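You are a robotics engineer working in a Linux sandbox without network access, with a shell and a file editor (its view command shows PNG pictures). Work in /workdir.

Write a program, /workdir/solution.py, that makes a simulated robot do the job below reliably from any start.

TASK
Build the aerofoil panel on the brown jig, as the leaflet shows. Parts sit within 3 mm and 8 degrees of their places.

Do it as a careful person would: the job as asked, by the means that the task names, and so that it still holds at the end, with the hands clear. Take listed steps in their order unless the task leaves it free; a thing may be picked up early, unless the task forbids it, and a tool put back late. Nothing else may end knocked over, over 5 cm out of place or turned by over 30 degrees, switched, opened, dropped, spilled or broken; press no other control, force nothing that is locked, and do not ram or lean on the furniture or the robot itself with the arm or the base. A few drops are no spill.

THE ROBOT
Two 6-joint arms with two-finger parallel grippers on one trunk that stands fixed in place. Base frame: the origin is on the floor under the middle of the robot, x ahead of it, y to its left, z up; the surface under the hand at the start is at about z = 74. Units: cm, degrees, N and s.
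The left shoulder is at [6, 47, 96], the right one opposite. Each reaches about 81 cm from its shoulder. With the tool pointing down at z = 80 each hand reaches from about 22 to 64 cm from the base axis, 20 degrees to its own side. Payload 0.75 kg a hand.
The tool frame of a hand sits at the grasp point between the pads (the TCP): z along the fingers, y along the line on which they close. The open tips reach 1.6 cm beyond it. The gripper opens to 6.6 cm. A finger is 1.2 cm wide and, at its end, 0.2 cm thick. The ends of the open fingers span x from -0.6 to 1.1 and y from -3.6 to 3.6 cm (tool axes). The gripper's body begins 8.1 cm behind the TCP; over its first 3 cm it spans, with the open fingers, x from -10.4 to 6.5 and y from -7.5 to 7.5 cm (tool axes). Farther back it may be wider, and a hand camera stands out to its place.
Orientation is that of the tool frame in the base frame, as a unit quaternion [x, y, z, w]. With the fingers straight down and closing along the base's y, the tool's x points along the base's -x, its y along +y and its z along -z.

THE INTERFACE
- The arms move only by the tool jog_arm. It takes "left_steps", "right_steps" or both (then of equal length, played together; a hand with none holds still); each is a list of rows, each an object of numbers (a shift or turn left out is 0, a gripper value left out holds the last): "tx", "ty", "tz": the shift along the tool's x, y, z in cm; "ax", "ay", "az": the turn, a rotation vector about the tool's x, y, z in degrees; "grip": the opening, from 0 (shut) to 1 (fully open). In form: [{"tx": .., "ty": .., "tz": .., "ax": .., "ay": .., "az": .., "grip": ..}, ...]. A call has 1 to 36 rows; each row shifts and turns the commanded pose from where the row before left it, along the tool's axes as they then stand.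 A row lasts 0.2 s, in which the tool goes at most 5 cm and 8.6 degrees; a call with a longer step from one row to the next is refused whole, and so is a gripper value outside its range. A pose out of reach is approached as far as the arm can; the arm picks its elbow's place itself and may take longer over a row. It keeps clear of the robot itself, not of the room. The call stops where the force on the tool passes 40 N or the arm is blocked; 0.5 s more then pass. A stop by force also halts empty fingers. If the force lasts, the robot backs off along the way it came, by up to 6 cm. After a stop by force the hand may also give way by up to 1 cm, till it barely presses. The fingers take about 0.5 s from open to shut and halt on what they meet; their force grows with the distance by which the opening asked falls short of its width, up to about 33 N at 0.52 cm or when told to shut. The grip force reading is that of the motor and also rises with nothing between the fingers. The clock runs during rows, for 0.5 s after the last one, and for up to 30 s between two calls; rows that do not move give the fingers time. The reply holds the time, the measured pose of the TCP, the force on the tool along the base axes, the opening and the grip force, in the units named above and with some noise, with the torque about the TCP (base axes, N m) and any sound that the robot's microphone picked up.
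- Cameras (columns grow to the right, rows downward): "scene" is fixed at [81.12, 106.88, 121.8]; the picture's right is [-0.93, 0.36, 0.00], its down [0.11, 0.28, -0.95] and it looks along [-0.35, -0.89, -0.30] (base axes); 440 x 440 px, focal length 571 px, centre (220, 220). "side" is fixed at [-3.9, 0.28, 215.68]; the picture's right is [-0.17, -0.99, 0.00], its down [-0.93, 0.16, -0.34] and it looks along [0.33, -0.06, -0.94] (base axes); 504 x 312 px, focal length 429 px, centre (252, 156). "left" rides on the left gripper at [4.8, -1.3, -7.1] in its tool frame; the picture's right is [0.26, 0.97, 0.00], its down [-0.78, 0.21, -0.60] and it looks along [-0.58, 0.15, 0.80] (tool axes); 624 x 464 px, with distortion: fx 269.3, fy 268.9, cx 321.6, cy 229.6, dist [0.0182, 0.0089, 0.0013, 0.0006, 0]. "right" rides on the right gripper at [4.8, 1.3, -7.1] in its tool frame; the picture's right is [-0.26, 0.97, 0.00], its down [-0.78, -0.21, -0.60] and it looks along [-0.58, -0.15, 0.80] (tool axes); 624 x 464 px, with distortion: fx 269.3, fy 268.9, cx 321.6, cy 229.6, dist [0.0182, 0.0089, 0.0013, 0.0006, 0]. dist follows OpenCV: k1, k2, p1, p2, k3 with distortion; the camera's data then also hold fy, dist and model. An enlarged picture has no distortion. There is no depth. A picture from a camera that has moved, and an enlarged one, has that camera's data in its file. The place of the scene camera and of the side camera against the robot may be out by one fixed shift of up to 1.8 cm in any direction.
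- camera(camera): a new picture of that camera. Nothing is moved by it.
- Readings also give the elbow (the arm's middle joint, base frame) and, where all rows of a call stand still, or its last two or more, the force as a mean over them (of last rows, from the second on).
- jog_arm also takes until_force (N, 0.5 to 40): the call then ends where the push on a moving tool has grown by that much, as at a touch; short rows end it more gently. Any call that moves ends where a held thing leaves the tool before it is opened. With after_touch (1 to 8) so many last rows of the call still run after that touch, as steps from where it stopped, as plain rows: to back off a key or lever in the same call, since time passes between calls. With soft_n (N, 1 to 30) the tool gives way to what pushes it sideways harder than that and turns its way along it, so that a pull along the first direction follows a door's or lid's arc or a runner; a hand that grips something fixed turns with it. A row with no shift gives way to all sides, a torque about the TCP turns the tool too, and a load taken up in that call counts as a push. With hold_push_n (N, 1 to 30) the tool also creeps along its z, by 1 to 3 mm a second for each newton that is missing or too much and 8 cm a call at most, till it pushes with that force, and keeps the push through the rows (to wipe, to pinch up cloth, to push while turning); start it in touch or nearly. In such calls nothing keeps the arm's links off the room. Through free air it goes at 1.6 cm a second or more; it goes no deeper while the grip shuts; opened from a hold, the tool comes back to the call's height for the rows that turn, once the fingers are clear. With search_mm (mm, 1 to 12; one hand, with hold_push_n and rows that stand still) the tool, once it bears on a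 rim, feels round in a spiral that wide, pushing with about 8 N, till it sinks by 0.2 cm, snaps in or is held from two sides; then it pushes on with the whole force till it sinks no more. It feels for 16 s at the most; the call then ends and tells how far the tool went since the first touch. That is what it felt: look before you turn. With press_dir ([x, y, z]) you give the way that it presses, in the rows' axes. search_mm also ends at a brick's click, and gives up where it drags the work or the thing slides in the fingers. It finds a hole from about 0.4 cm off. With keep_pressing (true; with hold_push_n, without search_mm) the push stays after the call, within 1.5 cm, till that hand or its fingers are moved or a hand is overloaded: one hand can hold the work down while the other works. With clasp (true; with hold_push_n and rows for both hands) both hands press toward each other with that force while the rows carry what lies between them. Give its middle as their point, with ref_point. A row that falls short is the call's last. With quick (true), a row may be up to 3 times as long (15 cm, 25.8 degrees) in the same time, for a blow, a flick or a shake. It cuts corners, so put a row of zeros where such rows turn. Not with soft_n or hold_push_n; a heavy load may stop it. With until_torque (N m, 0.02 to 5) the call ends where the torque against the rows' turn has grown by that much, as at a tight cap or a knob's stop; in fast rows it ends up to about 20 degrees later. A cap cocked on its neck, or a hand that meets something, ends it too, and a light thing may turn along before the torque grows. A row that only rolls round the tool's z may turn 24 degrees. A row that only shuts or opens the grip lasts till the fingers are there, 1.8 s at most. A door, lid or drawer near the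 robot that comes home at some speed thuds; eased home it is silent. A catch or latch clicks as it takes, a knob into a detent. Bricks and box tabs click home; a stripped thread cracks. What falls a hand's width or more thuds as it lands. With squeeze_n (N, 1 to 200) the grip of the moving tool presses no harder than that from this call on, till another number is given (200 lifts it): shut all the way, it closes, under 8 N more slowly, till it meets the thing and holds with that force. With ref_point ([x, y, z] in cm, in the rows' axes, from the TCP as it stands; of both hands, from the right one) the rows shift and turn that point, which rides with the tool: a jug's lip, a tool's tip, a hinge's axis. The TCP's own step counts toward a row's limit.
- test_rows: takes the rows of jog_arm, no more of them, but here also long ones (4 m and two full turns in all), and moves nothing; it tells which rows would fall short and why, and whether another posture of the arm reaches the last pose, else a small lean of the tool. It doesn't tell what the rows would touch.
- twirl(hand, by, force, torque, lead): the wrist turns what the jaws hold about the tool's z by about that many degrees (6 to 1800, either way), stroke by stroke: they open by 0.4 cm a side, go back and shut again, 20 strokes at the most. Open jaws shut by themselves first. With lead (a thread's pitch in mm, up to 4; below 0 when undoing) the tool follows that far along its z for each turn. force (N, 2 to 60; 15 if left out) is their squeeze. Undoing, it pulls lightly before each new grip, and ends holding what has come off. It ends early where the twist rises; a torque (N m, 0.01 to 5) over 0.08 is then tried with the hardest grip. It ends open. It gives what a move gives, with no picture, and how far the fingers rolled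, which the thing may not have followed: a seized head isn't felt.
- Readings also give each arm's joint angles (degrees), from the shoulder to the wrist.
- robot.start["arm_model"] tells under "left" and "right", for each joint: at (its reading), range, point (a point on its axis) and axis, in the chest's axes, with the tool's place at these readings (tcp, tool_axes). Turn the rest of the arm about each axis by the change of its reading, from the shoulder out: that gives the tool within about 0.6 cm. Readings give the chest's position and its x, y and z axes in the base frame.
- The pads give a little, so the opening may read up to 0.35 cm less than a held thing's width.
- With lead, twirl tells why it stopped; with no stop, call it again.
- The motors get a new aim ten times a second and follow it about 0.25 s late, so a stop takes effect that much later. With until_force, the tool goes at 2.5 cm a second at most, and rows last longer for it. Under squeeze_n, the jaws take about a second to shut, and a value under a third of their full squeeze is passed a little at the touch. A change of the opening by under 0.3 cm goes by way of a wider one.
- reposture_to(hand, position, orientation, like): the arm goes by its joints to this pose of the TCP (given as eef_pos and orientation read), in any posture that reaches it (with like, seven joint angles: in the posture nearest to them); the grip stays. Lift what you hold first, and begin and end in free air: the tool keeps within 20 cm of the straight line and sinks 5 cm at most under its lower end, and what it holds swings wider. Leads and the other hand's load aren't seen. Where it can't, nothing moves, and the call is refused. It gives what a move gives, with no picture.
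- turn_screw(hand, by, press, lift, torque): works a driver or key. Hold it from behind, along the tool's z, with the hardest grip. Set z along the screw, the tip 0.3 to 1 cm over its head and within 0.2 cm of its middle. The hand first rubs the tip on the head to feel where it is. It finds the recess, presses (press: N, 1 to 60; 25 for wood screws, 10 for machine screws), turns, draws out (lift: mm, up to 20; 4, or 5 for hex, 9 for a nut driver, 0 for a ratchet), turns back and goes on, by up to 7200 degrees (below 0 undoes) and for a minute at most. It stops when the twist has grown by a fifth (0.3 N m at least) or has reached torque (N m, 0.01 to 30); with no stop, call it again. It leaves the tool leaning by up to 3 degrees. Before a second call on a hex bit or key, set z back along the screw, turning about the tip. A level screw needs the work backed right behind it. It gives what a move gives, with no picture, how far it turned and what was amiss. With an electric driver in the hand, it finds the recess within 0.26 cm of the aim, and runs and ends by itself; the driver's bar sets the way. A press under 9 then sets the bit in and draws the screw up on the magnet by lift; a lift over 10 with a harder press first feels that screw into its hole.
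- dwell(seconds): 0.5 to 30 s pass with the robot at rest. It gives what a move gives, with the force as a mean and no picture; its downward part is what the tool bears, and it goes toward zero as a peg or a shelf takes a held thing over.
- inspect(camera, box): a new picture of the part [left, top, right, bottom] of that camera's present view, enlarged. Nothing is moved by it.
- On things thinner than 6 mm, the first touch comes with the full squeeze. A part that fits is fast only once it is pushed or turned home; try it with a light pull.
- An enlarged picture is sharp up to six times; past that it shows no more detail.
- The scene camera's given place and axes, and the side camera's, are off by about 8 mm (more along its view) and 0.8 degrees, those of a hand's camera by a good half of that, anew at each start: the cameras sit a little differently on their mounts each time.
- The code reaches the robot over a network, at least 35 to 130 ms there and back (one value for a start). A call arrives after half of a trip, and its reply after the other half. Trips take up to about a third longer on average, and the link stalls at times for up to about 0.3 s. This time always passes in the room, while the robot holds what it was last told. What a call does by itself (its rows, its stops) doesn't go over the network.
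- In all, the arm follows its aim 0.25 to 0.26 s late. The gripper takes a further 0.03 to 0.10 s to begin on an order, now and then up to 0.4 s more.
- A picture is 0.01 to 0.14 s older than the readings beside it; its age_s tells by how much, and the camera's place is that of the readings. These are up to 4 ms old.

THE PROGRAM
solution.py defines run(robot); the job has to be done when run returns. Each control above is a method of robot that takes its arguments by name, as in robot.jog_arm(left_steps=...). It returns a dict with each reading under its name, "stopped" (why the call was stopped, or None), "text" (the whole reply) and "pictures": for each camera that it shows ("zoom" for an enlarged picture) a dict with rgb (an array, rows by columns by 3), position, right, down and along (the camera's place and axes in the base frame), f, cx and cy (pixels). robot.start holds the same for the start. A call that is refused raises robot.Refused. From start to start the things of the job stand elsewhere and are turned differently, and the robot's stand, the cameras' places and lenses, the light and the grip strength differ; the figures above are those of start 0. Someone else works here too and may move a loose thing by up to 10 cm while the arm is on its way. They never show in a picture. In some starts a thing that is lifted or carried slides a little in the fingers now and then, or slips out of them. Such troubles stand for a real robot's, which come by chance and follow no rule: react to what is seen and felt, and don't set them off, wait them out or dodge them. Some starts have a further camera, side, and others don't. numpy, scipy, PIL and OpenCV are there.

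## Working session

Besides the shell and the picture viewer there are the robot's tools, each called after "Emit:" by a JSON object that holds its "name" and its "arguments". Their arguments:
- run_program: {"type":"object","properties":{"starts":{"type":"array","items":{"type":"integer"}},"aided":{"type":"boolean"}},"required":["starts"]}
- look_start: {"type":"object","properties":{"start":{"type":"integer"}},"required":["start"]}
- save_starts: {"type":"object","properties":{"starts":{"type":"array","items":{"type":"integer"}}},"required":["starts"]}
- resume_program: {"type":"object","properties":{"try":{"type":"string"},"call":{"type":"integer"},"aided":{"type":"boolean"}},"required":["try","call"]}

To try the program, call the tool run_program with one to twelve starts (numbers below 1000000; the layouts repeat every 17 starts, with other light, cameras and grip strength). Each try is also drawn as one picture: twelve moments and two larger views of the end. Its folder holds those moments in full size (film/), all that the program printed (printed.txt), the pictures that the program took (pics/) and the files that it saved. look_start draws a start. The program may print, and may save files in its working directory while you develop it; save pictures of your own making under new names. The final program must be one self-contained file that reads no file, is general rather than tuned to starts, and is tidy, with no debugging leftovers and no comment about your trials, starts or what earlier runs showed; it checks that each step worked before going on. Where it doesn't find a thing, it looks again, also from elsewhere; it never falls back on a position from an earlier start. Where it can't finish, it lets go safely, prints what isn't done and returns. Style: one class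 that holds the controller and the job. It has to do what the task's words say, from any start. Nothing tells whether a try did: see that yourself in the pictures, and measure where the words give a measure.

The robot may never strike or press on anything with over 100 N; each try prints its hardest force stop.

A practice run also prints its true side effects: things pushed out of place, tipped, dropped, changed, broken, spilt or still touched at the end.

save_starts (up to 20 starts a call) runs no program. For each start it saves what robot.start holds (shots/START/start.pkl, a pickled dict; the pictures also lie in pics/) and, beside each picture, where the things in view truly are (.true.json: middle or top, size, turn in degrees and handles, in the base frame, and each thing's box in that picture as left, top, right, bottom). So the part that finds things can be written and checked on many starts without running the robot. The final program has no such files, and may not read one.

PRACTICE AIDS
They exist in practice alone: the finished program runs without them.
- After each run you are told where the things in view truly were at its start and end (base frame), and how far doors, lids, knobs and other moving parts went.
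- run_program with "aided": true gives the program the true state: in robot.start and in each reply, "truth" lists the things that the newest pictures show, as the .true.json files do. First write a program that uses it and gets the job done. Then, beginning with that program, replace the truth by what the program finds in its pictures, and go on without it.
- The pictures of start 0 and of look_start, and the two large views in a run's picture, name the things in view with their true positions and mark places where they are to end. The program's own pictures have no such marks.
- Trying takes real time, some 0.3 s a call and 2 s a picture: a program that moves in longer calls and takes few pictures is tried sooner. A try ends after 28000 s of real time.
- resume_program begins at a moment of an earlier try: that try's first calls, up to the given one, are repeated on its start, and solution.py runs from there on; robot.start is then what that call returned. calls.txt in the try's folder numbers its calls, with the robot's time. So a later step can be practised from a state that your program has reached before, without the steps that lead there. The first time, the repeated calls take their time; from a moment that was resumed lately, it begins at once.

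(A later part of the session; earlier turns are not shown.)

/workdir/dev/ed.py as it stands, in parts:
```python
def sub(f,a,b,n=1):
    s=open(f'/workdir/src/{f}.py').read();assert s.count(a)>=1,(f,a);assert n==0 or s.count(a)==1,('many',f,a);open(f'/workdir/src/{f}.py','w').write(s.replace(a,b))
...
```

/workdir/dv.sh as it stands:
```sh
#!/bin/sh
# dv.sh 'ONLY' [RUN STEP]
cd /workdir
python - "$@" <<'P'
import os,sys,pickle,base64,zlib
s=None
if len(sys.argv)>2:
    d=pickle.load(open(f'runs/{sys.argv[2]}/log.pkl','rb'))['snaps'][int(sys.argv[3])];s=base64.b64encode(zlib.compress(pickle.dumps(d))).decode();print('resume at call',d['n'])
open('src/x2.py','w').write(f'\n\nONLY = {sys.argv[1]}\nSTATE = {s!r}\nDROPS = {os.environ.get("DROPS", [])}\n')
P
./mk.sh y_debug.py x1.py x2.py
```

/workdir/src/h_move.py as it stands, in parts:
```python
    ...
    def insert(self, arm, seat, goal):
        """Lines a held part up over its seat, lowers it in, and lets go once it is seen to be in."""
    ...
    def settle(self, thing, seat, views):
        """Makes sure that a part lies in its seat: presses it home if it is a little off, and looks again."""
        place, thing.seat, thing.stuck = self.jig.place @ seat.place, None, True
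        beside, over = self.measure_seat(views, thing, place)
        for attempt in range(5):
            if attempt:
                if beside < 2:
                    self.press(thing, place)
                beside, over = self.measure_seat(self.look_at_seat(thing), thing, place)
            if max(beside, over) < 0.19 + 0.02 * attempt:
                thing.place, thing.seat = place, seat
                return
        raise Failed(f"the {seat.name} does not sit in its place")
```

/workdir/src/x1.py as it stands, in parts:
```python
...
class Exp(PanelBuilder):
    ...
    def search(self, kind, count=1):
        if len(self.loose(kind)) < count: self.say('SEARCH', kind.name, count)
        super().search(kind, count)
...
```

```bash
cd /workdir; for f in runs/0[345]*/trace.txt; do awk -v f=$f '/SHOVE/{s=$0; n=1; next} n&&/track/{print substr(f,6,14), s, "->", $0; n=0}' $f; done | sed 's/  */ /g' | cut -c1-130 | tail -60
```

```text
030_start16/tr 829 SHOVE [1.00 .01 .00] [1.42] -> 844 track r ok [.98 .90] [-.16 -.01 -.04][-.4 -.6 -.1] @ [-6.16 -13.81 -.04][-.4
031_start100/t 683 SHOVE [1.00 .00 .00] [.21] -> 699 track l ok [1.00 .97] [.10 .05 .07][-.0 .0 -.0] @ [-5.90 13.85 .07][-.0 .0 -.
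031_start102/t 507 SHOVE [1.00 .00 .00] [.20] -> 525 track r ok [1.00 .96] [.07 .11 .08][-.1 -.5 .0] @ [-5.93 -4.49 .08][-.1 -.5 .
031_start102/t 556 SHOVE [1.00 .00 .00] [.26] -> 573 track r ok [.99 .97] [.07 -.03 .08][-.1 -.3 .2] @ [-5.93 4.57 .08][-.1 -.3 .2
031_start105/t 448 SHOVE [1.00 .00 .00] [.29] -> 463 track r ok [1.00 .99] [.07 .02 .06][.0 -.3 .0] @ [-5.93 -13.78 .06][.0 -.3 .0
031_start106/t 898 SHOVE [1.00 .00 .00] [.18] -> 909 track r ok [1.00 .97] [.11 .07 .04][-.1 .2 -.0] @ [-5.89 4.67 .04][-.1 .2 -.0
031_start108/t 891 SHOVE [1.00 -.01 .00] [.71] -> 903 track r ok [1.00 .98] [-.02 .02 .03][.4 .3 .0] @ [-6.02 -9.18 .03][.4 .3 .0]
037_start1024/ 816 SHOVE [1.00 .00 .00] [1.46] -> 832 track r ok [.99 .96] [-.17 -.03 .05][-.5 -.4 -.3] @ [-6.17 -4.63 .05][-.5 -.
037_start1033/ 432 SHOVE [1.00 -.00 .00] [.23] -> 448 track r ok [.89 .83] [.05 .12 .10][-.7 .0 .2] @ [-5.95 -13.68 .10][-.7 .0 .2
037_start1043/ 485 SHOVE [1.00 -.01 .00] [.21] -> 500 track r ok [1.00 .98] [.06 .10 .11][-.1 -.1 -.1] @ [-5.94 -4.50 .11][-.1 -.1
037_start1043/ 825 SHOVE [1.00 -.01 .00] [.20] -> 841 track r ok [1.00 .98] [.07 -.01 .11][.1 -.2 .1] @ [-5.93 -13.81 .11][.1 -.2 
037_start1047/ 880 SHOVE [1.00 -.00 .00] [.22] -> 897 track r ok [1.00 .93] [.11 .03 .05][-.0 -.1 .0] @ [-5.89 4.63 .05][-.0 -.1 .
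037_start1054/ 552 SHOVE [1.00 .00 .00] [.26] -> 567 track l ok [1.00 .95] [.04 .08 .08][-.0 -.2 .1] @ [-5.96 9.28 .08][-.0 -.2 .1
038_start111/t 904 SHOVE [1.00 .02 .00] [1.41] -> 919 track r ok [1.00 .99] [-.03 .04 .01][.0 -.1 -.3] @ [-6.03 4.64 .01][.0 -.1 -
038_start113/t 623 SHOVE [1.00 .01 .00] [.17] -> 640 track r ok [1.00 .99] [.04 .03 .08][.0 -.4 -.0] @ [-5.96 4.63 .08][.0 -.4 -.0
038_start117/t 652 SHOVE [1.00 .00 .00] [.18] -> 668 track r ok [1.00 .99] [.06 .06 .06][-.1 .1 -.0] @ [-5.94 -9.14 .06][-.1 .1 -.
038_start119/t 589 SHOVE [1.00 .00 .00] [.32] -> 605 track l ok [1.00 .97] [.09 -.02 .08][.1 .2 -.0] @ [-5.91 9.18 .08][.1 .2 -.0]
043_start121/t 699 SHOVE [1.00 .00 .00] [.33] -> 715 track l ok [1.00 .96] [.03 -.05 .11][-.0 -.1 .0] @ [-5.97 9.15 .11][-.0 -.1 .
043_start121/t 766 SHOVE [1.00 .00 .00] [.24] -> 783 track l ok [.99 .96] [.06 -.02 .06][.0 -.2 -.3] @ [-5.94 13.78 .06][.0 -.2 -.
043_start123/t 533 SHOVE [1.00 .00 .00] [.20] -> 549 track r ok [1.00 .99] [.03 -.01 .13][-.2 .4 -.0] @ [-5.97 -4.61 .13][-.2 .4 -
043_start123/t 932 SHOVE [1.00 .00 .00] [.64] -> 951 track r ok [1.00 .90] [.03 .00 .15][-.1 .4 -.4] @ [-5.97 -4.60 .15][-.1 .4 -.
043_start126/t 577 SHOVE [1.00 .00 .00] [.20] -> 592 track r ok [.96 .82] [.08 .01 .08][.1 -.5 -.1] @ [-5.92 4.61 .08][.1 -.5 -.1]
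043_start126/t 868 SHOVE [1.00 .00 .00] [1.39] -> 886 track r ok [1.00 .98] [.02 .06 .03][-.3 .1 -.2] @ [-5.98 4.66 .03][-.3 .1 -.
047_start330/t 611 SHOVE [1.00 .00 .00] [.20] -> 630 track l ok [1.00 .97] [.07 .02 .08][-.1 -.0 -.0] @ [-5.93 9.22 .08][-.1 -.0 -
047_start330/t 893 SHOVE [1.00 .00 .00] [.39] -> 909 track l ok [1.00 .96] [.09 -.01 .03][.0 .2 -.0] @ [-5.91 13.79 .03][.0 .2 -.0
047_start333/t 883 SHOVE [1.00 -.00 .00] [.22] -> 899 track r ok [1.00 .95] [.09 .08 .05][-.2 .3 -.1] @ [-5.91 4.68 .05][-.2 .3 -.
047_start334/t 559 SHOVE [1.00 .01 .00] [.23] -> 574 track l ok [.91 .78] [-.69 .02 2.48][-175.2 -.1 -41.1] @ [-6.69 9.22 2.48][-1
047_start336/t 886 SHOVE [1.00 -.00 .00] [.24] -> 901 track r ok [1.00 .96] [.10 .06 .08][-.2 -.1 -.0] @ [-5.90 -13.74 .08][-.2 -.
047_start337/t 871 SHOVE [1.00 -.00 .00] [1.38] -> 887 track r ok [1.00 .97] [.01 .02 .09][.2 .6 .2] @ [-5.99 4.62 .09][.2 .6 .2]
047_start340/t 564 SHOVE [1.00 .00 .00] [.20] -> 580 track l ok [1.00 .97] [.05 .00 .07][-.0 -.5 .1] @ [-5.95 9.20 .07][-.0 -.5 .1
056_start417/t 639 SHOVE [-1.00 -.01 .00] [.21] -> 658 track l ok [1.00 .95] [-.03 .02 .10][-.0 .0 .3] @ [-6.03 9.22 .10][-.0 .0 .
056_start430/t 569 SHOVE [1.00 .00 .00] [.23] -> 585 track r ok [1.00 .98] [.07 .04 .09][-.0 -.5 -.0] @ [-5.93 4.64 .09][-.0 -.5 -
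056_start521/t 563 SHOVE [1.00 .01 .00] [.31] -> 580 track l ok [.91 .80] [.03 .09 .11][-.2 -.3 .1] @ [-5.97 9.29 .11][-.2 -.3 .1]
056_start523/t 490 SHOVE [-1.00 .00 .00] [.22] -> 506 track r ok [1.00 .97] [-.21 .05 -.04][-.0 -.5 -.2] @ [-6.21 -9.15 -.04][-.0 
056_start523/t 506 SHOVE [1.00 -.00 .00] [.22] -> 522 track r ok [1.00 .99] [.08 .10 .09][-.1 .1 .1] @ [-5.92 -9.10 .09][-.1 .1 .1
056_start523/t 894 SHOVE [1.00 -.00 .00] [.19] -> 907 track r ok [1.00 .95] [.04 .02 .11][-.2 .8 .0] @ [-5.96 4.62 .11][-.2 .8 .0]
```

```bash
cd /workdir; cat > dev/fs2.py <<'E'
import sys,glob,re
import numpy as np
A=[]
for d in sorted(sum((glob.glob(f'runs/{a}*') for a in sys.argv[1:]),[])):
    try: L=open(d+'/trace.txt').read().split('\n')
    except: continue
    step=None;last=None;seen20=False
    for i,l in enumerate(L):
        m=re.search(r'=== (\d+)',l)
        if m:
            if last and step is not None and 9<=step<=14 and not seen20: A.append(last)
            step=int(m.group(1)); seen20|=step==20;last=None
        if 'track' in l:
            m=re.search(r'@ \[(\S+) (\S+) (\S+)\]\[(\S+) (\S+) (\S+)\]',l); t=list(map(float,m.groups()))
        if 'misfit' in l and step is not None:
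            m=re.search(r'misfit \[(\S+) (\S+)\]',l)
            last=(t[0]+6,t[1]-4.6*round(t[1]/4.6),*map(float,m.groups()))
A=np.array(A);print(len(A))
for lim in (.14,.15,.16,.17): 
    k=A[:,2]>lim-1e-6;print(lim,k.mean().round(3),'fwd',(k&(A[:,0]<-.125)).mean().round(3),'back',(k&(A[:,0]>.125)).mean().round(3),'neither',(k&(abs(A[:,0])<=.125)).mean().round(3))
E
python dev/fs2.py 037 043 047 056
```

```text
275
0.14 0.12 fwd 0.102 back 0.004 neither 0.015
0.15 0.095 fwd 0.08 back 0.004 neither 0.011
0.16 0.069 fwd 0.062 back 0.004 neither 0.004
0.17 0.055 fwd 0.051 back 0.0 neither 0.004
```

```bash
cd /workdir; python - <<'E'
import sys;sys.path.insert(0,'dev')
from ed import sub
sub('h_move','''            if max(beside, over) < 0.19 + 0.02 * attempt:
''','''            allowed = np.array([0.15 if thing.kind.shoves else 0.19, 0.19]) + 0.02 * attempt
            if beside < allowed[0] and over < allowed[1]:
''')
E
sed -n 1,200p src/x1.py | grep -n "jig.place" ; ./dv.sh None
```

```text
24:        v = log6(inv(self.jig.place) @ T); return f2(v[:3]) + f2(v[3:], 1)
38:        self.scenes[view.n] = dict(camera=view.camera, arm=view.arm.name, mount=view.arm.mount, width=view.arm.width, jig=self.jig.place, ref=len(self.reference.edges),
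111:        self.say('EXAMINE', kind.name, f2(carry(inv(self.jig.place), spot), 1)); self.out += ' E'; super().examine(spot, kind)
159:    print('jig', f2(B.jig.place[:2, 3], 1), B.out, f'cpu {time.process_time() - t0:.0f}', text.getvalue().strip().split('\n')[-1][:70])
```

```bash
cd /workdir; sed -i "s/print('jig', f2(B.jig.place\[:2, 3\], 1), B.out/print('jig', None if B.jig.place is None else f2(B.jig.place[:2, 3], 1), B.out/" src/x1.py; ./dv.sh None; tail -5 solution.py
```

```text
ONLY = None
STATE = None
DROPS = []
```

Emit:
{"name": "run_program", "arguments": {"starts": [332,209,496,524,423,497,490,475,409,428,534,481]}}

```text
start 332: the program ran to its end; ended at 1244 s after 846 calls; force stops 0; side effects: none; picture: runs/057_start332/film.png
truly, at the start (base frame, cm): plywood rib middle [48.0, 29.1, 76.3], turned -90.0 degrees; plywood rib middle [48.0, 26.5, 76.3], turned -90.0 degrees; end rib middle [48.0, 23.9, 76.3], turned -90.0 degrees; plywood rib middle [48.0, 21.3, 76.3], turned -90.0 degrees; plywood rib middle [48.0, 18.7, 76.3], turned -90.0 degrees; plywood rib middle [48.0, 16.1, 76.3], turned -90.0 degrees; end rib middle [48.0, 13.5, 76.3], turned -90.0 degrees; plywood rib middle [48.0, 10.9, 76.3], turned -90.0 degrees; spruce spar middle [29.1, -13.0, 75.6], turned -90.0 degrees; spruce spar middle [35.1, -13.0, 75.6], turned -90.0 degrees; carbon tube middle [32.2, -13.0, 75.6], turned -90.0 degrees; foam nose block middle [36.4, -49.6, 75.3], turned -125.0 degrees; foam nose block middle [60.8, -58.5, 75.3], turned -176.0 degrees; foam nose block middle [38.0, -56.5, 75.3], turned 81.0 degrees; foam nose block middle [48.7, -46.0, 75.3], turned -155.0 degrees; foam nose block middle [48.1, -54.4, 75.3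], turned 103.0 degrees
truly, at the end (base frame, cm): plywood rib middle [49.5, -15.3, 76.5], turned -90.0 degrees; plywood rib middle [49.5, -10.7, 76.5], turned -90.0 degrees; end rib middle [49.5, 3.2, 76.5], turned -90.0 degrees; plywood rib middle [49.5, -1.5, 76.5], turned -90.0 degrees; plywood rib middle [49.5, -19.9, 76.5], turned -90.0 degrees; plywood rib middle [49.5, -6.1, 76.5], turned -90.0 degrees; end rib middle [49.5, -29.2, 76.5], turned -90.0 degrees; plywood rib middle [49.5, -24.5, 76.5], turned -90.0 degrees; spruce spar middle [46.0, -12.9, 76.2], turned -90.0 degrees; spruce spar middle [46.0, -13.0, 78.0], turned -90.0 degrees; carbon tube middle [52.2, -13.1, 77.1], turned -90.0 degrees; foam nose block middle [43.3, -3.8, 77.1], turned -90.0 degrees; foam nose block middle [43.3, -17.7, 77.1], turned -90.0 degrees; foam nose block middle [43.3, 0.9, 77.1], turned -90.0 degrees; foam nose block middle [43.1, -8.4, 77.1], turned -90.0 degrees; foam nose block middle [43.3, -22.2, 77.1], turned -90.0 degrees
jig [49.3 -12.5]  W s:57 P L P L L L P L cpu 130 The panel is built.

start 209: the program ran to its end; ended at 1387 s after 912 calls; force stops 0; side effects: none; picture: runs/057_start209/film.png
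truly, at the start (base frame, cm): plywood rib middle [48.0, 34.1, 76.3], turned -90.0 degrees; plywood rib middle [48.0, 31.5, 76.3], turned -90.0 degrees; end rib middle [48.0, 28.9, 76.3], turned -90.0 degrees; plywood rib middle [48.0, 26.3, 76.3], turned -90.0 degrees; plywood rib middle [48.0, 23.7, 76.3], turned -90.0 degrees; plywood rib middle [48.0, 21.1, 76.3], turned -90.0 degrees; end rib middle [48.0, 18.5, 76.3], turned -90.0 degrees; plywood rib middle [48.0, 15.9, 76.3], turned -90.0 degrees; spruce spar middle [28.4, -8.0, 75.6], turned -94.0 degrees; spruce spar middle [37.6, -7.8, 74.4], turned -89.0 degrees; carbon tube middle [32.2, -8.0, 75.6], turned -90.0 degrees; foam nose block middle [45.7, -55.2, 75.3], turned 90.0 degrees; foam nose block middle [68.0, -40.4, 75.3], turned -135.0 degrees; foam nose block middle [61.7, -52.9, 75.3], turned 105.0 degrees; foam nose block middle [57.1, -41.9, 75.3], turned 7.0 degrees; foam nose block middle [34.3, -57.7, 75.3], turned -83.0 degrees
truly, at the end (base frame, cm): plywood rib middle [49.5, -14.9, 76.5], turned -90.0 degrees; plywood rib middle [49.5, -10.3, 76.5], turned -90.0 degrees; end rib middle [49.5, 8.2, 76.5], turned -90.0 degrees; plywood rib middle [49.5, 3.5, 76.5], turned -90.0 degrees; plywood rib middle [49.5, -1.1, 76.5], turned -90.0 degrees; plywood rib middle [49.5, -5.7, 76.5], turned -90.0 degrees; end rib middle [49.5, -24.2, 76.5], turned -90.0 degrees; plywood rib middle [49.5, -19.5, 76.5], turned -90.0 degrees; spruce spar middle [46.1, -7.9, 78.0], turned -90.0 degrees; spruce spar middle [46.0, -7.9, 76.2], turned 90.0 degrees; carbon tube middle [52.2, -8.0, 77.1], turned 90.0 degrees; foam nose block middle [43.2, -3.3, 77.1], turned -90.0 degrees; foam nose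 block middle [43.3, 1.3, 77.1], turned -90.0 degrees; foam nose block middle [43.3, -17.1, 77.1], turned -90.0 degrees; foam nose block middle [43.2, -21.7, 77.1], turned -90.0 degrees; foam nose block middle [43.2, 5.8, 77.1], turned -90.0 degrees
jig [49.4 -7.9]  W W s:69 10:65!! 12:73! E 17:69! W cpu 135 The panel is built.

start 496: the program ran to its end; ended at 1322 s after 862 calls; force stops 0; side effects: none; picture: runs/057_start496/film.png
truly, at the start (base frame, cm): plywood rib middle [53.0, 34.1, 76.3], turned -90.0 degrees; plywood rib middle [53.0, 31.5, 76.3], turned -90.0 degrees; end rib middle [53.0, 28.9, 76.3], turned -90.0 degrees; plywood rib middle [53.0, 26.3, 76.3], turned -90.0 degrees; plywood rib middle [53.0, 23.7, 76.3], turned -90.0 degrees; plywood rib middle [53.0, 21.1, 76.3], turned -90.0 degrees; end rib middle [53.0, 18.5, 76.3], turned -90.0 degrees; plywood rib middle [53.0, 15.9, 76.3], turned -90.0 degrees; spruce spar middle [34.1, -8.0, 75.6], turned -90.0 degrees; spruce spar middle [40.1, -8.0, 75.6], turned -90.0 degrees; carbon tube middle [37.2, -8.0, 75.6], turned -90.0 degrees; foam nose block middle [37.8, -54.3, 75.3], turned -110.0 degrees; foam nose block middle [65.3, -48.1, 75.3], turned 8.0 degrees; foam nose block middle [71.2, -41.3, 75.3], turned 74.0 degrees; foam nose block middle [38.9, -32.4, 75.3], turned -36.0 degrees; foam nose block middle [50.8, -31.0, 75.3], turned 15.0 degrees
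truly, at the end (base frame, cm): plywood rib middle [54.5, -14.9, 76.5], turned -90.0 degrees; plywood rib middle [54.5, -10.3, 76.5], turned -90.0 degrees; end rib middle [54.5, 8.2, 76.5], turned -90.0 degrees; plywood rib middle [54.5, 3.5, 76.5], turned -90.0 degrees; plywood rib middle [54.5, -5.7, 76.5], turned -90.0 degrees; plywood rib middle [54.5, -1.1, 76.5], turned -90.0 degrees; end rib middle [54.5, -24.2, 76.5], turned -90.0 degrees; plywood rib middle [54.5, -19.5, 76.5], turned -90.0 degrees; spruce spar middle [51.0, -8.0, 76.2], turned -90.0 degrees; spruce spar middle [51.1, -8.0, 78.0], turned -90.0 degrees; carbon tube middle [57.2, -8.0, 77.1], turned 90.0 degrees; foam nose block middle [48.3, -3.3, 77.1], turned -90.0 degrees; foam nose block middle [48.3, 5.8, 77.1], turned -90.0 degrees; foam nose block middle [48.2, 1.3, 77.1], turned -90.0 degrees; foam nose block middle [48.4, -12.6, 77.1], turned -90.0 degrees; foam nose block middle [48.2, -21.7, 77.1], turned -90.0 degrees
jig [54.5 -7.9]  s:57 PS L L L PS L cpu 125 The panel is built.

start 524: the program ran to its end; ended at 1258 s after 845 calls; force stops 0; side effects: none; picture: runs/057_start524/film.png
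truly, at the start (base frame, cm): plywood rib middle [53.0, 29.1, 76.3], turned -90.0 degrees; plywood rib middle [53.0, 26.5, 76.3], turned -90.0 degrees; end rib middle [53.0, 23.9, 76.3], turned -90.0 degrees; plywood rib middle [53.0, 21.3, 76.3], turned -90.0 degrees; plywood rib middle [53.0, 18.7, 76.3], turned -90.0 degrees; plywood rib middle [53.0, 16.1, 76.3], turned -90.0 degrees; end rib middle [53.0, 13.5, 76.3], turned -90.0 degrees; plywood rib middle [53.0, 10.9, 76.3], turned -90.0 degrees; spruce spar middle [34.1, -13.0, 75.6], turned -90.0 degrees; spruce spar middle [40.1, -13.0, 75.6], turned -90.0 degrees; carbon tube middle [37.2, -13.0, 75.6], turned -90.0 degrees; foam nose block middle [48.4, -61.4, 75.3], turned 30.0 degrees; foam nose block middle [57.7, -40.3, 75.3], turned 21.0 degrees; foam nose block middle [40.4, -59.4, 75.3], turned -64.0 degrees; foam nose block middle [61.4, -58.2, 75.3], turned -170.0 degrees; foam nose block middle [54.4, -48.5, 75.3], turned 146.0 degrees
truly, at the end (base frame, cm): plywood rib middle [54.5, -15.3, 76.5], turned -90.0 degrees; plywood rib middle [54.5, -10.7, 76.5], turned -90.0 degrees; end rib middle [54.5, 3.2, 76.5], turned -90.0 degrees; plywood rib middle [54.5, -6.1, 76.5], turned -90.0 degrees; plywood rib middle [54.5, -19.9, 76.5], turned -90.0 degrees; plywood rib middle [54.5, -1.5, 76.5], turned -90.0 degrees; end rib middle [54.5, -29.2, 76.5], turned -90.0 degrees; plywood rib middle [54.5, -24.5, 76.5], turned -90.0 degrees; spruce spar middle [51.0, -12.9, 76.2], turned 90.0 degrees; spruce spar middle [51.1, -12.9, 78.0], turned 90.0 degrees; carbon tube middle [57.2, -12.9, 77.1], turned 90.0 degrees; foam nose block middle [48.2, -3.7, 77.1], turned -90.0 degrees; foam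 nose block middle [48.3, -26.8, 77.1], turned -90.0 degrees; foam nose block middle [48.3, 0.8, 77.1], turned -90.0 degrees; foam nose block middle [48.2, -22.2, 77.1], turned -90.0 degrees; foam nose block middle [48.2, -17.7, 77.1], turned -90.0 degrees
jig [54.5 -13.0]  s:57 P L cpu 122 The panel is built.

start 423: the program ran to its end; ended at 1800 s after 1219 calls; force stops 0; side effects: none; picture: runs/057_start423/film.png
truly, at the start (base frame, cm): plywood rib middle [58.0, 34.1, 76.3], turned -90.0 degrees; plywood rib middle [58.0, 31.5, 76.3], turned -90.0 degrees; end rib middle [58.0, 28.9, 76.3], turned -90.0 degrees; plywood rib middle [58.0, 26.3, 76.3], turned -90.0 degrees; plywood rib middle [58.0, 23.7, 76.3], turned -90.0 degrees; plywood rib middle [58.0, 21.1, 76.3], turned -90.0 degrees; end rib middle [58.0, 18.5, 76.3], turned -90.0 degrees; plywood rib middle [58.0, 15.9, 76.3], turned -90.0 degrees; spruce spar middle [39.1, -8.0, 75.6], turned -90.0 degrees; spruce spar middle [45.1, -8.0, 75.6], turned -90.0 degrees; carbon tube middle [42.2, -8.0, 75.6], turned -90.0 degrees; foam nose block middle [49.1, -43.2, 75.3], turned 100.0 degrees; foam nose block middle [70.0, -31.6, 75.3], turned 56.0 degrees; foam nose block middle [71.2, -50.7, 75.3], turned -61.0 degrees; foam nose block middle [53.0, -34.1, 75.3], turned -147.0 degrees; foam nose block middle [40.2, -34.8, 75.3], turned 8.0 degrees
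truly, at the end (base frame, cm): plywood rib middle [59.5, -19.5, 76.5], turned -90.0 degrees; plywood rib middle [59.5, -14.9, 76.5], turned -90.0 degrees; end rib middle [59.5, -24.2, 76.5], turned -90.0 degrees; plywood rib middle [59.5, -10.3, 76.5], turned -90.0 degrees; plywood rib middle [59.5, -5.7, 76.5], turned -90.0 degrees; plywood rib middle [59.5, 3.5, 76.5], turned -90.0 degrees; end rib middle [59.5, 8.2, 76.5], turned -90.0 degrees; plywood rib middle [59.5, -1.1, 76.5], turned -90.0 degrees; spruce spar middle [56.0, -8.0, 76.2], turned -90.0 degrees; spruce spar middle [56.1, -8.2, 78.0], turned -90.0 degrees; carbon tube middle [62.2, -7.9, 77.1], turned -90.0 degrees; foam nose block middle [53.2, -21.7, 77.1], turned -90.0 degrees; foam nose block middle [53.1, 5.8, 77.1], turned -90.0 degrees; foam nose block middle [53.2, -3.3, 77.1], turned -90.0 degrees; foam nose block middle [53.1, -17.1, 77.1], turned -90.0 degrees; foam nose block middle [53.4, -12.5, 77.1], turned -90.0 degrees
jig [59.6 -7.9]  s:59 9:38!! PS L 14:69 P L 15:67 16:43! 17:79 P L P L P L 18:228! L PS L L P L cpu 176 The panel is built.

start 497: the program ran to its end; ended at 1292 s after 866 calls; force stops 0; side effects: none; picture: runs/057_start497/film.png
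truly, at the start (base frame, cm): plywood rib middle [48.0, 29.1, 76.3], turned -90.0 degrees; plywood rib middle [48.0, 26.5, 76.3], turned -90.0 degrees; end rib middle [48.0, 23.9, 76.3], turned -90.0 degrees; plywood rib middle [48.0, 21.3, 76.3], turned -90.0 degrees; plywood rib middle [48.0, 18.7, 76.3], turned -90.0 degrees; plywood rib middle [48.0, 16.1, 76.3], turned -90.0 degrees; end rib middle [48.0, 13.5, 76.3], turned -90.0 degrees; plywood rib middle [48.0, 10.9, 76.3], turned -90.0 degrees; spruce spar middle [26.6, -12.8, 74.4], turned -90.0 degrees; spruce spar middle [35.1, -13.0, 75.6], turned -90.0 degrees; carbon tube middle [32.2, -13.0, 75.6], turned -90.0 degrees; foam nose block middle [38.3, -37.6, 75.3], turned -64.0 degrees; foam nose block middle [47.6, -39.5, 75.3], turned -142.0 degrees; foam nose block middle [53.9, -49.3, 75.3], turned -145.0 degrees; foam nose block middle [61.5, -35.7, 75.3], turned 69.0 degrees; foam nose block middle [67.4, -49.1, 75.3], turned -56.0 degrees
truly, at the end (base frame, cm): plywood rib middle [49.5, -10.7, 76.5], turned -90.0 degrees; plywood rib middle [49.5, -15.3, 76.5], turned -90.0 degrees; end rib middle [49.5, 3.2, 76.5], turned -90.0 degrees; plywood rib middle [49.5, -1.5, 76.5], turned -90.0 degrees; plywood rib middle [49.5, -6.1, 76.5], turned -90.0 degrees; plywood rib middle [49.5, -19.9, 76.5], turned -90.0 degrees; end rib middle [49.5, -29.2, 76.5], turned -90.0 degrees; plywood rib middle [49.5, -24.5, 76.5], turned -90.0 degrees; spruce spar middle [46.1, -12.9, 78.0], turned -90.0 degrees; spruce spar middle [46.0, -13.1, 76.2], turned 90.0 degrees; carbon tube middle [52.2, -12.9, 77.1], turned -90.0 degrees; foam nose block middle [43.1, -3.7, 77.1], turned -90.0 degrees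; foam nose block middle [43.3, -8.3, 77.1], turned -90.0 degrees; foam nose block middle [43.3, -17.7, 77.1], turned -90.0 degrees; foam nose block middle [43.3, -26.9, 77.1], turned -90.0 degrees; foam nose block middle [43.3, 0.9, 77.1], turned -90.0 degrees
jig [49.5 -12.9]  s:57 P L 9:43!! P L P L 18:85 cpu 128 The panel is built.

start 490: the program ran to its end; ended at 1339 s after 908 calls; force stops 0; side effects: none; picture: runs/057_start490/film.png
truly, at the start (base frame, cm): plywood rib middle [53.0, 29.1, 76.3], turned -90.0 degrees; plywood rib middle [53.0, 26.5, 76.3], turned -90.0 degrees; end rib middle [53.0, 23.9, 76.3], turned -90.0 degrees; plywood rib middle [53.0, 21.3, 76.3], turned -90.0 degrees; plywood rib middle [53.0, 18.7, 76.3], turned -90.0 degrees; plywood rib middle [53.0, 16.1, 76.3], turned -90.0 degrees; end rib middle [53.0, 13.5, 76.3], turned -90.0 degrees; plywood rib middle [53.0, 10.9, 76.3], turned -90.0 degrees; spruce spar middle [34.1, -13.0, 75.6], turned -90.0 degrees; spruce spar middle [40.1, -13.0, 75.6], turned -90.0 degrees; carbon tube middle [37.2, -13.0, 75.6], turned -90.0 degrees; foam nose block middle [48.4, -61.4, 75.3], turned 30.0 degrees; foam nose block middle [57.7, -40.3, 75.3], turned 21.0 degrees; foam nose block middle [40.4, -59.4, 75.3], turned -64.0 degrees; foam nose block middle [61.3, -58.2, 75.3], turned -170.0 degrees; foam nose block middle [54.4, -48.5, 75.3], turned 146.0 degrees
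truly, at the end (base frame, cm): plywood rib middle [54.5, -15.3, 76.5], turned -90.0 degrees; plywood rib middle [54.5, -10.7, 76.5], turned -90.0 degrees; end rib middle [54.5, 3.2, 76.5], turned -90.0 degrees; plywood rib middle [54.5, -6.1, 76.5], turned -90.0 degrees; plywood rib middle [54.5, -19.9, 76.5], turned -90.0 degrees; plywood rib middle [54.5, -1.5, 76.5], turned -90.0 degrees; end rib middle [54.5, -29.2, 76.5], turned -90.0 degrees; plywood rib middle [54.5, -24.5, 76.5], turned -90.0 degrees; spruce spar middle [51.0, -12.9, 76.2], turned 90.0 degrees; spruce spar middle [51.1, -12.9, 78.0], turned -90.0 degrees; carbon tube middle [57.2, -13.1, 77.1], turned 90.0 degrees; foam nose block middle [48.2, -3.7, 77.1], turned -90.0 degrees; foam nose block middle [48.1, -26.7, 77.1], turned -90.0 degrees; foam nose block middle [48.4, -8.3, 77.1], turned -90.0 degrees; foam nose block middle [48.2, -22.2, 77.1], turned -90.0 degrees; foam nose block middle [48.2, 0.9, 77.1], turned -90.0 degrees
jig [54.5 -13.1]  s:57 PS L W 19:68!! L PS L cpu 132 The panel is built.

start 475: the program ran to its end; ended at 1286 s after 838 calls; force stops 0; side effects: none; picture: runs/057_start475/film.png
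truly, at the start (base frame, cm): plywood rib middle [48.0, 29.1, 76.3], turned -90.0 degrees; plywood rib middle [48.0, 26.5, 76.3], turned -90.0 degrees; end rib middle [48.0, 23.9, 76.3], turned -90.0 degrees; plywood rib middle [48.0, 21.3, 76.3], turned -90.0 degrees; plywood rib middle [48.0, 18.7, 76.3], turned -90.0 degrees; plywood rib middle [48.0, 16.1, 76.3], turned -90.0 degrees; end rib middle [48.0, 13.5, 76.3], turned -90.0 degrees; plywood rib middle [48.0, 10.9, 76.3], turned -90.0 degrees; spruce spar middle [26.9, -12.5, 74.4], turned -91.0 degrees; spruce spar middle [35.1, -13.0, 75.6], turned -90.0 degrees; carbon tube middle [32.2, -13.0, 75.6], turned -90.0 degrees; foam nose block middle [57.6, -52.2, 75.3], turned -102.0 degrees; foam nose block middle [37.1, -42.0, 75.3], turned 103.0 degrees; foam nose block middle [28.5, -46.0, 75.3], turned -74.0 degrees; foam nose block middle [62.5, -43.1, 75.3], turned -137.0 degrees; foam nose block middle [53.4, -62.4, 75.3], turned -35.0 degrees
truly, at the end (base frame, cm): plywood rib middle [49.5, -15.3, 76.5], turned -90.0 degrees; plywood rib middle [49.5, -10.7, 76.5], turned -90.0 degrees; end rib middle [49.5, 3.2, 76.5], turned -90.0 degrees; plywood rib middle [49.5, -1.5, 76.5], turned -90.0 degrees; plywood rib middle [49.5, -19.9, 76.5], turned -90.0 degrees; plywood rib middle [49.5, -6.1, 76.5], turned -90.0 degrees; end rib middle [49.5, -29.2, 76.5], turned -90.0 degrees; plywood rib middle [49.5, -24.5, 76.5], turned -90.0 degrees; spruce spar middle [46.1, -13.0, 78.0], turned 90.0 degrees; spruce spar middle [46.0, -13.0, 76.2], turned 90.0 degrees; carbon tube middle [52.2, -12.9, 77.1], turned -90.0 degrees; foam nose block middle [43.2, -17.7, 77.1], turned -90.0 degrees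; foam nose block middle [43.2, -22.2, 77.1], turned -90.0 degrees; foam nose block middle [43.3, -8.3, 77.1], turned -90.0 degrees; foam nose block middle [43.3, -26.8, 77.1], turned -90.0 degrees; foam nose block middle [43.3, 0.9, 77.1], turned -90.0 degrees
jig [49.6 -12.6]  s:57 P L 0:76 12:39!! cpu 120 The panel is built.

start 409: the program ran to its end; ended at 1216 s after 816 calls; force stops 0; side effects: none; picture: runs/057_start409/film.png
truly, at the start (base frame, cm): plywood rib middle [48.0, 34.1, 76.3], turned -90.0 degrees; plywood rib middle [48.0, 31.5, 76.3], turned -90.0 degrees; end rib middle [48.0, 28.9, 76.3], turned -90.0 degrees; plywood rib middle [48.0, 26.3, 76.3], turned -90.0 degrees; plywood rib middle [48.0, 23.7, 76.3], turned -90.0 degrees; plywood rib middle [48.0, 21.1, 76.3], turned -90.0 degrees; end rib middle [48.0, 18.5, 76.3], turned -90.0 degrees; plywood rib middle [48.0, 15.9, 76.3], turned -90.0 degrees; spruce spar middle [26.6, -11.5, 74.4], turned -90.0 degrees; spruce spar middle [37.1, -3.7, 75.1], turned -93.0 degrees; carbon tube middle [32.2, -8.0, 75.6], turned -90.0 degrees; foam nose block middle [59.4, -41.7, 75.3], turned 14.0 degrees; foam nose block middle [51.4, -33.9, 75.3], turned 23.0 degrees; foam nose block middle [50.3, -50.4, 75.3], turned -97.0 degrees; foam nose block middle [33.4, -30.3, 75.3], turned 157.0 degrees; foam nose block middle [49.2, -43.1, 75.3], turned -142.0 degrees
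truly, at the end (base frame, cm): plywood rib middle [49.5, -14.9, 76.5], turned -90.0 degrees; plywood rib middle [49.5, 3.5, 76.5], turned -90.0 degrees; end rib middle [49.5, 8.2, 76.5], turned -90.0 degrees; plywood rib middle [49.5, -10.3, 76.5], turned -90.0 degrees; plywood rib middle [49.5, -1.1, 76.5], turned -90.0 degrees; plywood rib middle [49.5, -5.7, 76.5], turned -90.0 degrees; end rib middle [49.5, -24.2, 76.5], turned -90.0 degrees; plywood rib middle [49.5, -19.5, 76.5], turned -90.0 degrees; spruce spar middle [46.1, -7.8, 78.0], turned 90.0 degrees; spruce spar middle [46.0, -8.0, 76.2], turned 90.0 degrees; carbon tube middle [52.2, -7.9, 77.1], turned 90.0 degrees; foam nose block middle [43.3, -12.7, 77.1], turned -90.0 degrees; foam nose block middle [43.3, -21.8, 77.1], turned -90.0 degrees; foam nose block middle [43.3, 5.8, 77.1], turned -90.0 degrees; foam nose block middle [43.2, -17.2, 77.1], turned -90.0 degrees; foam nose block middle [43.3, -3.4, 77.1], turned -90.0 degrees
jig [48.9 -7.9]  s:57 P L PS L 14:63 L L cpu 118 The panel is built.

start 428: the program ran to its end; ended at 1327 s after 851 calls; force stops 0; side effects: none; picture: runs/057_start428/film.png
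truly, at the start (base frame, cm): plywood rib middle [53.0, 34.1, 76.3], turned -90.0 degrees; plywood rib middle [53.0, 31.5, 76.3], turned -90.0 degrees; end rib middle [53.0, 28.9, 76.3], turned -90.0 degrees; plywood rib middle [53.0, 26.3, 76.3], turned -90.0 degrees; plywood rib middle [53.0, 23.7, 76.3], turned -90.0 degrees; plywood rib middle [53.0, 21.1, 76.3], turned -90.0 degrees; end rib middle [53.0, 18.5, 76.3], turned -90.0 degrees; plywood rib middle [53.0, 15.9, 76.3], turned -90.0 degrees; spruce spar middle [34.1, -8.0, 75.6], turned -90.0 degrees; spruce spar middle [40.1, -8.0, 75.6], turned -90.0 degrees; carbon tube middle [37.2, -8.0, 75.6], turned -90.0 degrees; foam nose block middle [37.8, -54.3, 75.3], turned -110.0 degrees; foam nose block middle [65.3, -48.1, 75.3], turned 8.0 degrees; foam nose block middle [71.2, -41.3, 75.3], turned 74.0 degrees; foam nose block middle [38.9, -32.4, 75.3], turned -36.0 degrees; foam nose block middle [50.8, -31.0, 75.3], turned 15.0 degrees
truly, at the end (base frame, cm): plywood rib middle [54.5, -14.9, 76.5], turned -90.0 degrees; plywood rib middle [54.5, -10.3, 76.5], turned -90.0 degrees; end rib middle [54.5, 8.2, 76.5], turned -90.0 degrees; plywood rib middle [54.5, -5.7, 76.5], turned -90.0 degrees; plywood rib middle [54.5, 3.5, 76.5], turned -90.0 degrees; plywood rib middle [54.5, -1.1, 76.5], turned -90.0 degrees; end rib middle [54.5, -24.2, 76.5], turned -90.0 degrees; plywood rib middle [54.5, -19.5, 76.5], turned -90.0 degrees; spruce spar middle [51.0, -8.0, 76.2], turned 90.0 degrees; spruce spar middle [51.1, -7.9, 78.0], turned 90.0 degrees; carbon tube middle [57.2, -8.1, 77.1], turned 90.0 degrees; foam nose block middle [48.2, -3.3, 77.1], turned -90.0 degrees; foam nose block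 middle [48.3, 5.8, 77.1], turned -90.0 degrees; foam nose block middle [48.3, 1.2, 77.1], turned -90.0 degrees; foam nose block middle [48.3, -12.7, 77.1], turned -90.0 degrees; foam nose block middle [48.3, -21.8, 77.1], turned -90.0 degrees
jig [54.5 -8.0]  s:57 P L 13:60! L L W P L cpu 138 The panel is built.

start 534: the program ran to its end; ended at 1284 s after 828 calls; force stops 0; side effects: none; picture: runs/057_start534/film.png
truly, at the start (base frame, cm): plywood rib middle [53.0, 29.1, 76.3], turned -90.0 degrees; plywood rib middle [53.0, 26.5, 76.3], turned -90.0 degrees; end rib middle [53.0, 23.9, 76.3], turned -90.0 degrees; plywood rib middle [53.0, 21.3, 76.3], turned -90.0 degrees; plywood rib middle [53.0, 18.7, 76.3], turned -90.0 degrees; plywood rib middle [53.0, 16.1, 76.3], turned -90.0 degrees; end rib middle [53.0, 13.5, 76.3], turned -90.0 degrees; plywood rib middle [53.0, 10.9, 76.3], turned -90.0 degrees; spruce spar middle [34.1, -13.0, 75.6], turned -90.0 degrees; spruce spar middle [40.1, -13.0, 75.6], turned -90.0 degrees; carbon tube middle [37.2, -13.0, 75.6], turned -90.0 degrees; foam nose block middle [32.8, -40.3, 75.3], turned -73.0 degrees; foam nose block middle [43.1, -40.3, 75.3], turned -13.0 degrees; foam nose block middle [56.3, -39.5, 75.3], turned 68.0 degrees; foam nose block middle [45.5, -51.7, 75.3], turned 119.0 degrees; foam nose block middle [42.5, -61.4, 75.3], turned -57.0 degrees
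truly, at the end (base frame, cm): plywood rib middle [54.5, -10.7, 76.5], turned -90.0 degrees; plywood rib middle [54.5, -6.1, 76.5], turned -90.0 degrees; end rib middle [54.5, 3.2, 76.5], turned -90.0 degrees; plywood rib middle [54.5, -1.5, 76.5], turned -90.0 degrees; plywood rib middle [54.5, -19.9, 76.5], turned -90.0 degrees; plywood rib middle [54.5, -15.3, 76.5], turned -90.0 degrees; end rib middle [54.5, -29.2, 76.5], turned -90.0 degrees; plywood rib middle [54.5, -24.5, 76.5], turned -90.0 degrees; spruce spar middle [51.0, -13.0, 76.2], turned 90.0 degrees; spruce spar middle [51.1, -12.9, 78.0], turned -90.0 degrees; carbon tube middle [57.2, -13.0, 77.1], turned 90.0 degrees; foam nose block middle [48.2, -3.8, 77.1], turned -90.0 degrees; foam nose block middle [48.3, -17.7, 77.1], turned -90.0 degrees; foam nose block middle [48.3, -26.8, 77.1], turned -90.0 degrees; foam nose block middle [48.3, -22.2, 77.1], turned -90.0 degrees; foam nose block middle [48.2, 0.8, 77.1], turned -90.0 degrees
jig [53.7 -13.3]  s:58 L P L 12:43!! L L cpu 121 The panel is built.

start 481: the program ran to its end; ended at 1199 s after 831 calls; force stops 0; side effects: none; picture: runs/057_start481/film.png
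truly, at the start (base frame, cm): plywood rib middle [48.0, 34.1, 76.3], turned -90.0 degrees; plywood rib middle [48.0, 31.5, 76.3], turned -90.0 degrees; end rib middle [48.0, 28.9, 76.3], turned -90.0 degrees; plywood rib middle [48.0, 26.3, 76.3], turned -90.0 degrees; plywood rib middle [48.0, 23.7, 76.3], turned -90.0 degrees; plywood rib middle [48.0, 21.1, 76.3], turned -90.0 degrees; end rib middle [48.0, 18.5, 76.3], turned -90.0 degrees; plywood rib middle [48.0, 15.9, 76.3], turned -90.0 degrees; spruce spar middle [28.4, -8.0, 75.6], turned -94.0 degrees; spruce spar middle [37.6, -7.7, 74.4], turned -89.0 degrees; carbon tube middle [32.2, -8.0, 75.6], turned -90.0 degrees; foam nose block middle [45.7, -55.2, 75.3], turned 90.0 degrees; foam nose block middle [68.0, -40.3, 75.3], turned -135.0 degrees; foam nose block middle [61.8, -52.9, 75.3], turned 105.0 degrees; foam nose block middle [57.2, -41.8, 75.3], turned 7.0 degrees; foam nose block middle [34.3, -57.7, 75.3], turned -83.0 degrees
truly, at the end (base frame, cm): plywood rib middle [49.5, -14.9, 76.5], turned -90.0 degrees; plywood rib middle [49.5, -10.3, 76.5], turned -90.0 degrees; end rib middle [49.5, 8.2, 76.5], turned -90.0 degrees; plywood rib middle [49.5, 3.5, 76.5], turned -90.0 degrees; plywood rib middle [49.5, -1.1, 76.5], turned -90.0 degrees; plywood rib middle [49.5, -5.7, 76.5], turned -90.0 degrees; end rib middle [49.5, -24.2, 76.5], turned -90.0 degrees; plywood rib middle [49.5, -19.5, 76.5], turned -90.0 degrees; spruce spar middle [46.0, -7.9, 76.2], turned 90.0 degrees; spruce spar middle [46.1, -7.9, 78.0], turned 90.0 degrees; carbon tube middle [52.2, -8.0, 77.1], turned 90.0 degrees; foam nose block middle [43.3, -3.3, 77.1], turned -90.0 degrees; foam nose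 block middle [43.2, 1.3, 77.1], turned -90.0 degrees; foam nose block middle [43.3, -12.7, 77.1], turned -90.0 degrees; foam nose block middle [43.3, -21.8, 77.1], turned -90.0 degrees; foam nose block middle [43.3, 5.9, 77.1], turned -90.0 degrees
jig [49.4 -7.8]  W W s:57 12:42!! cpu 119 The panel is built.
```

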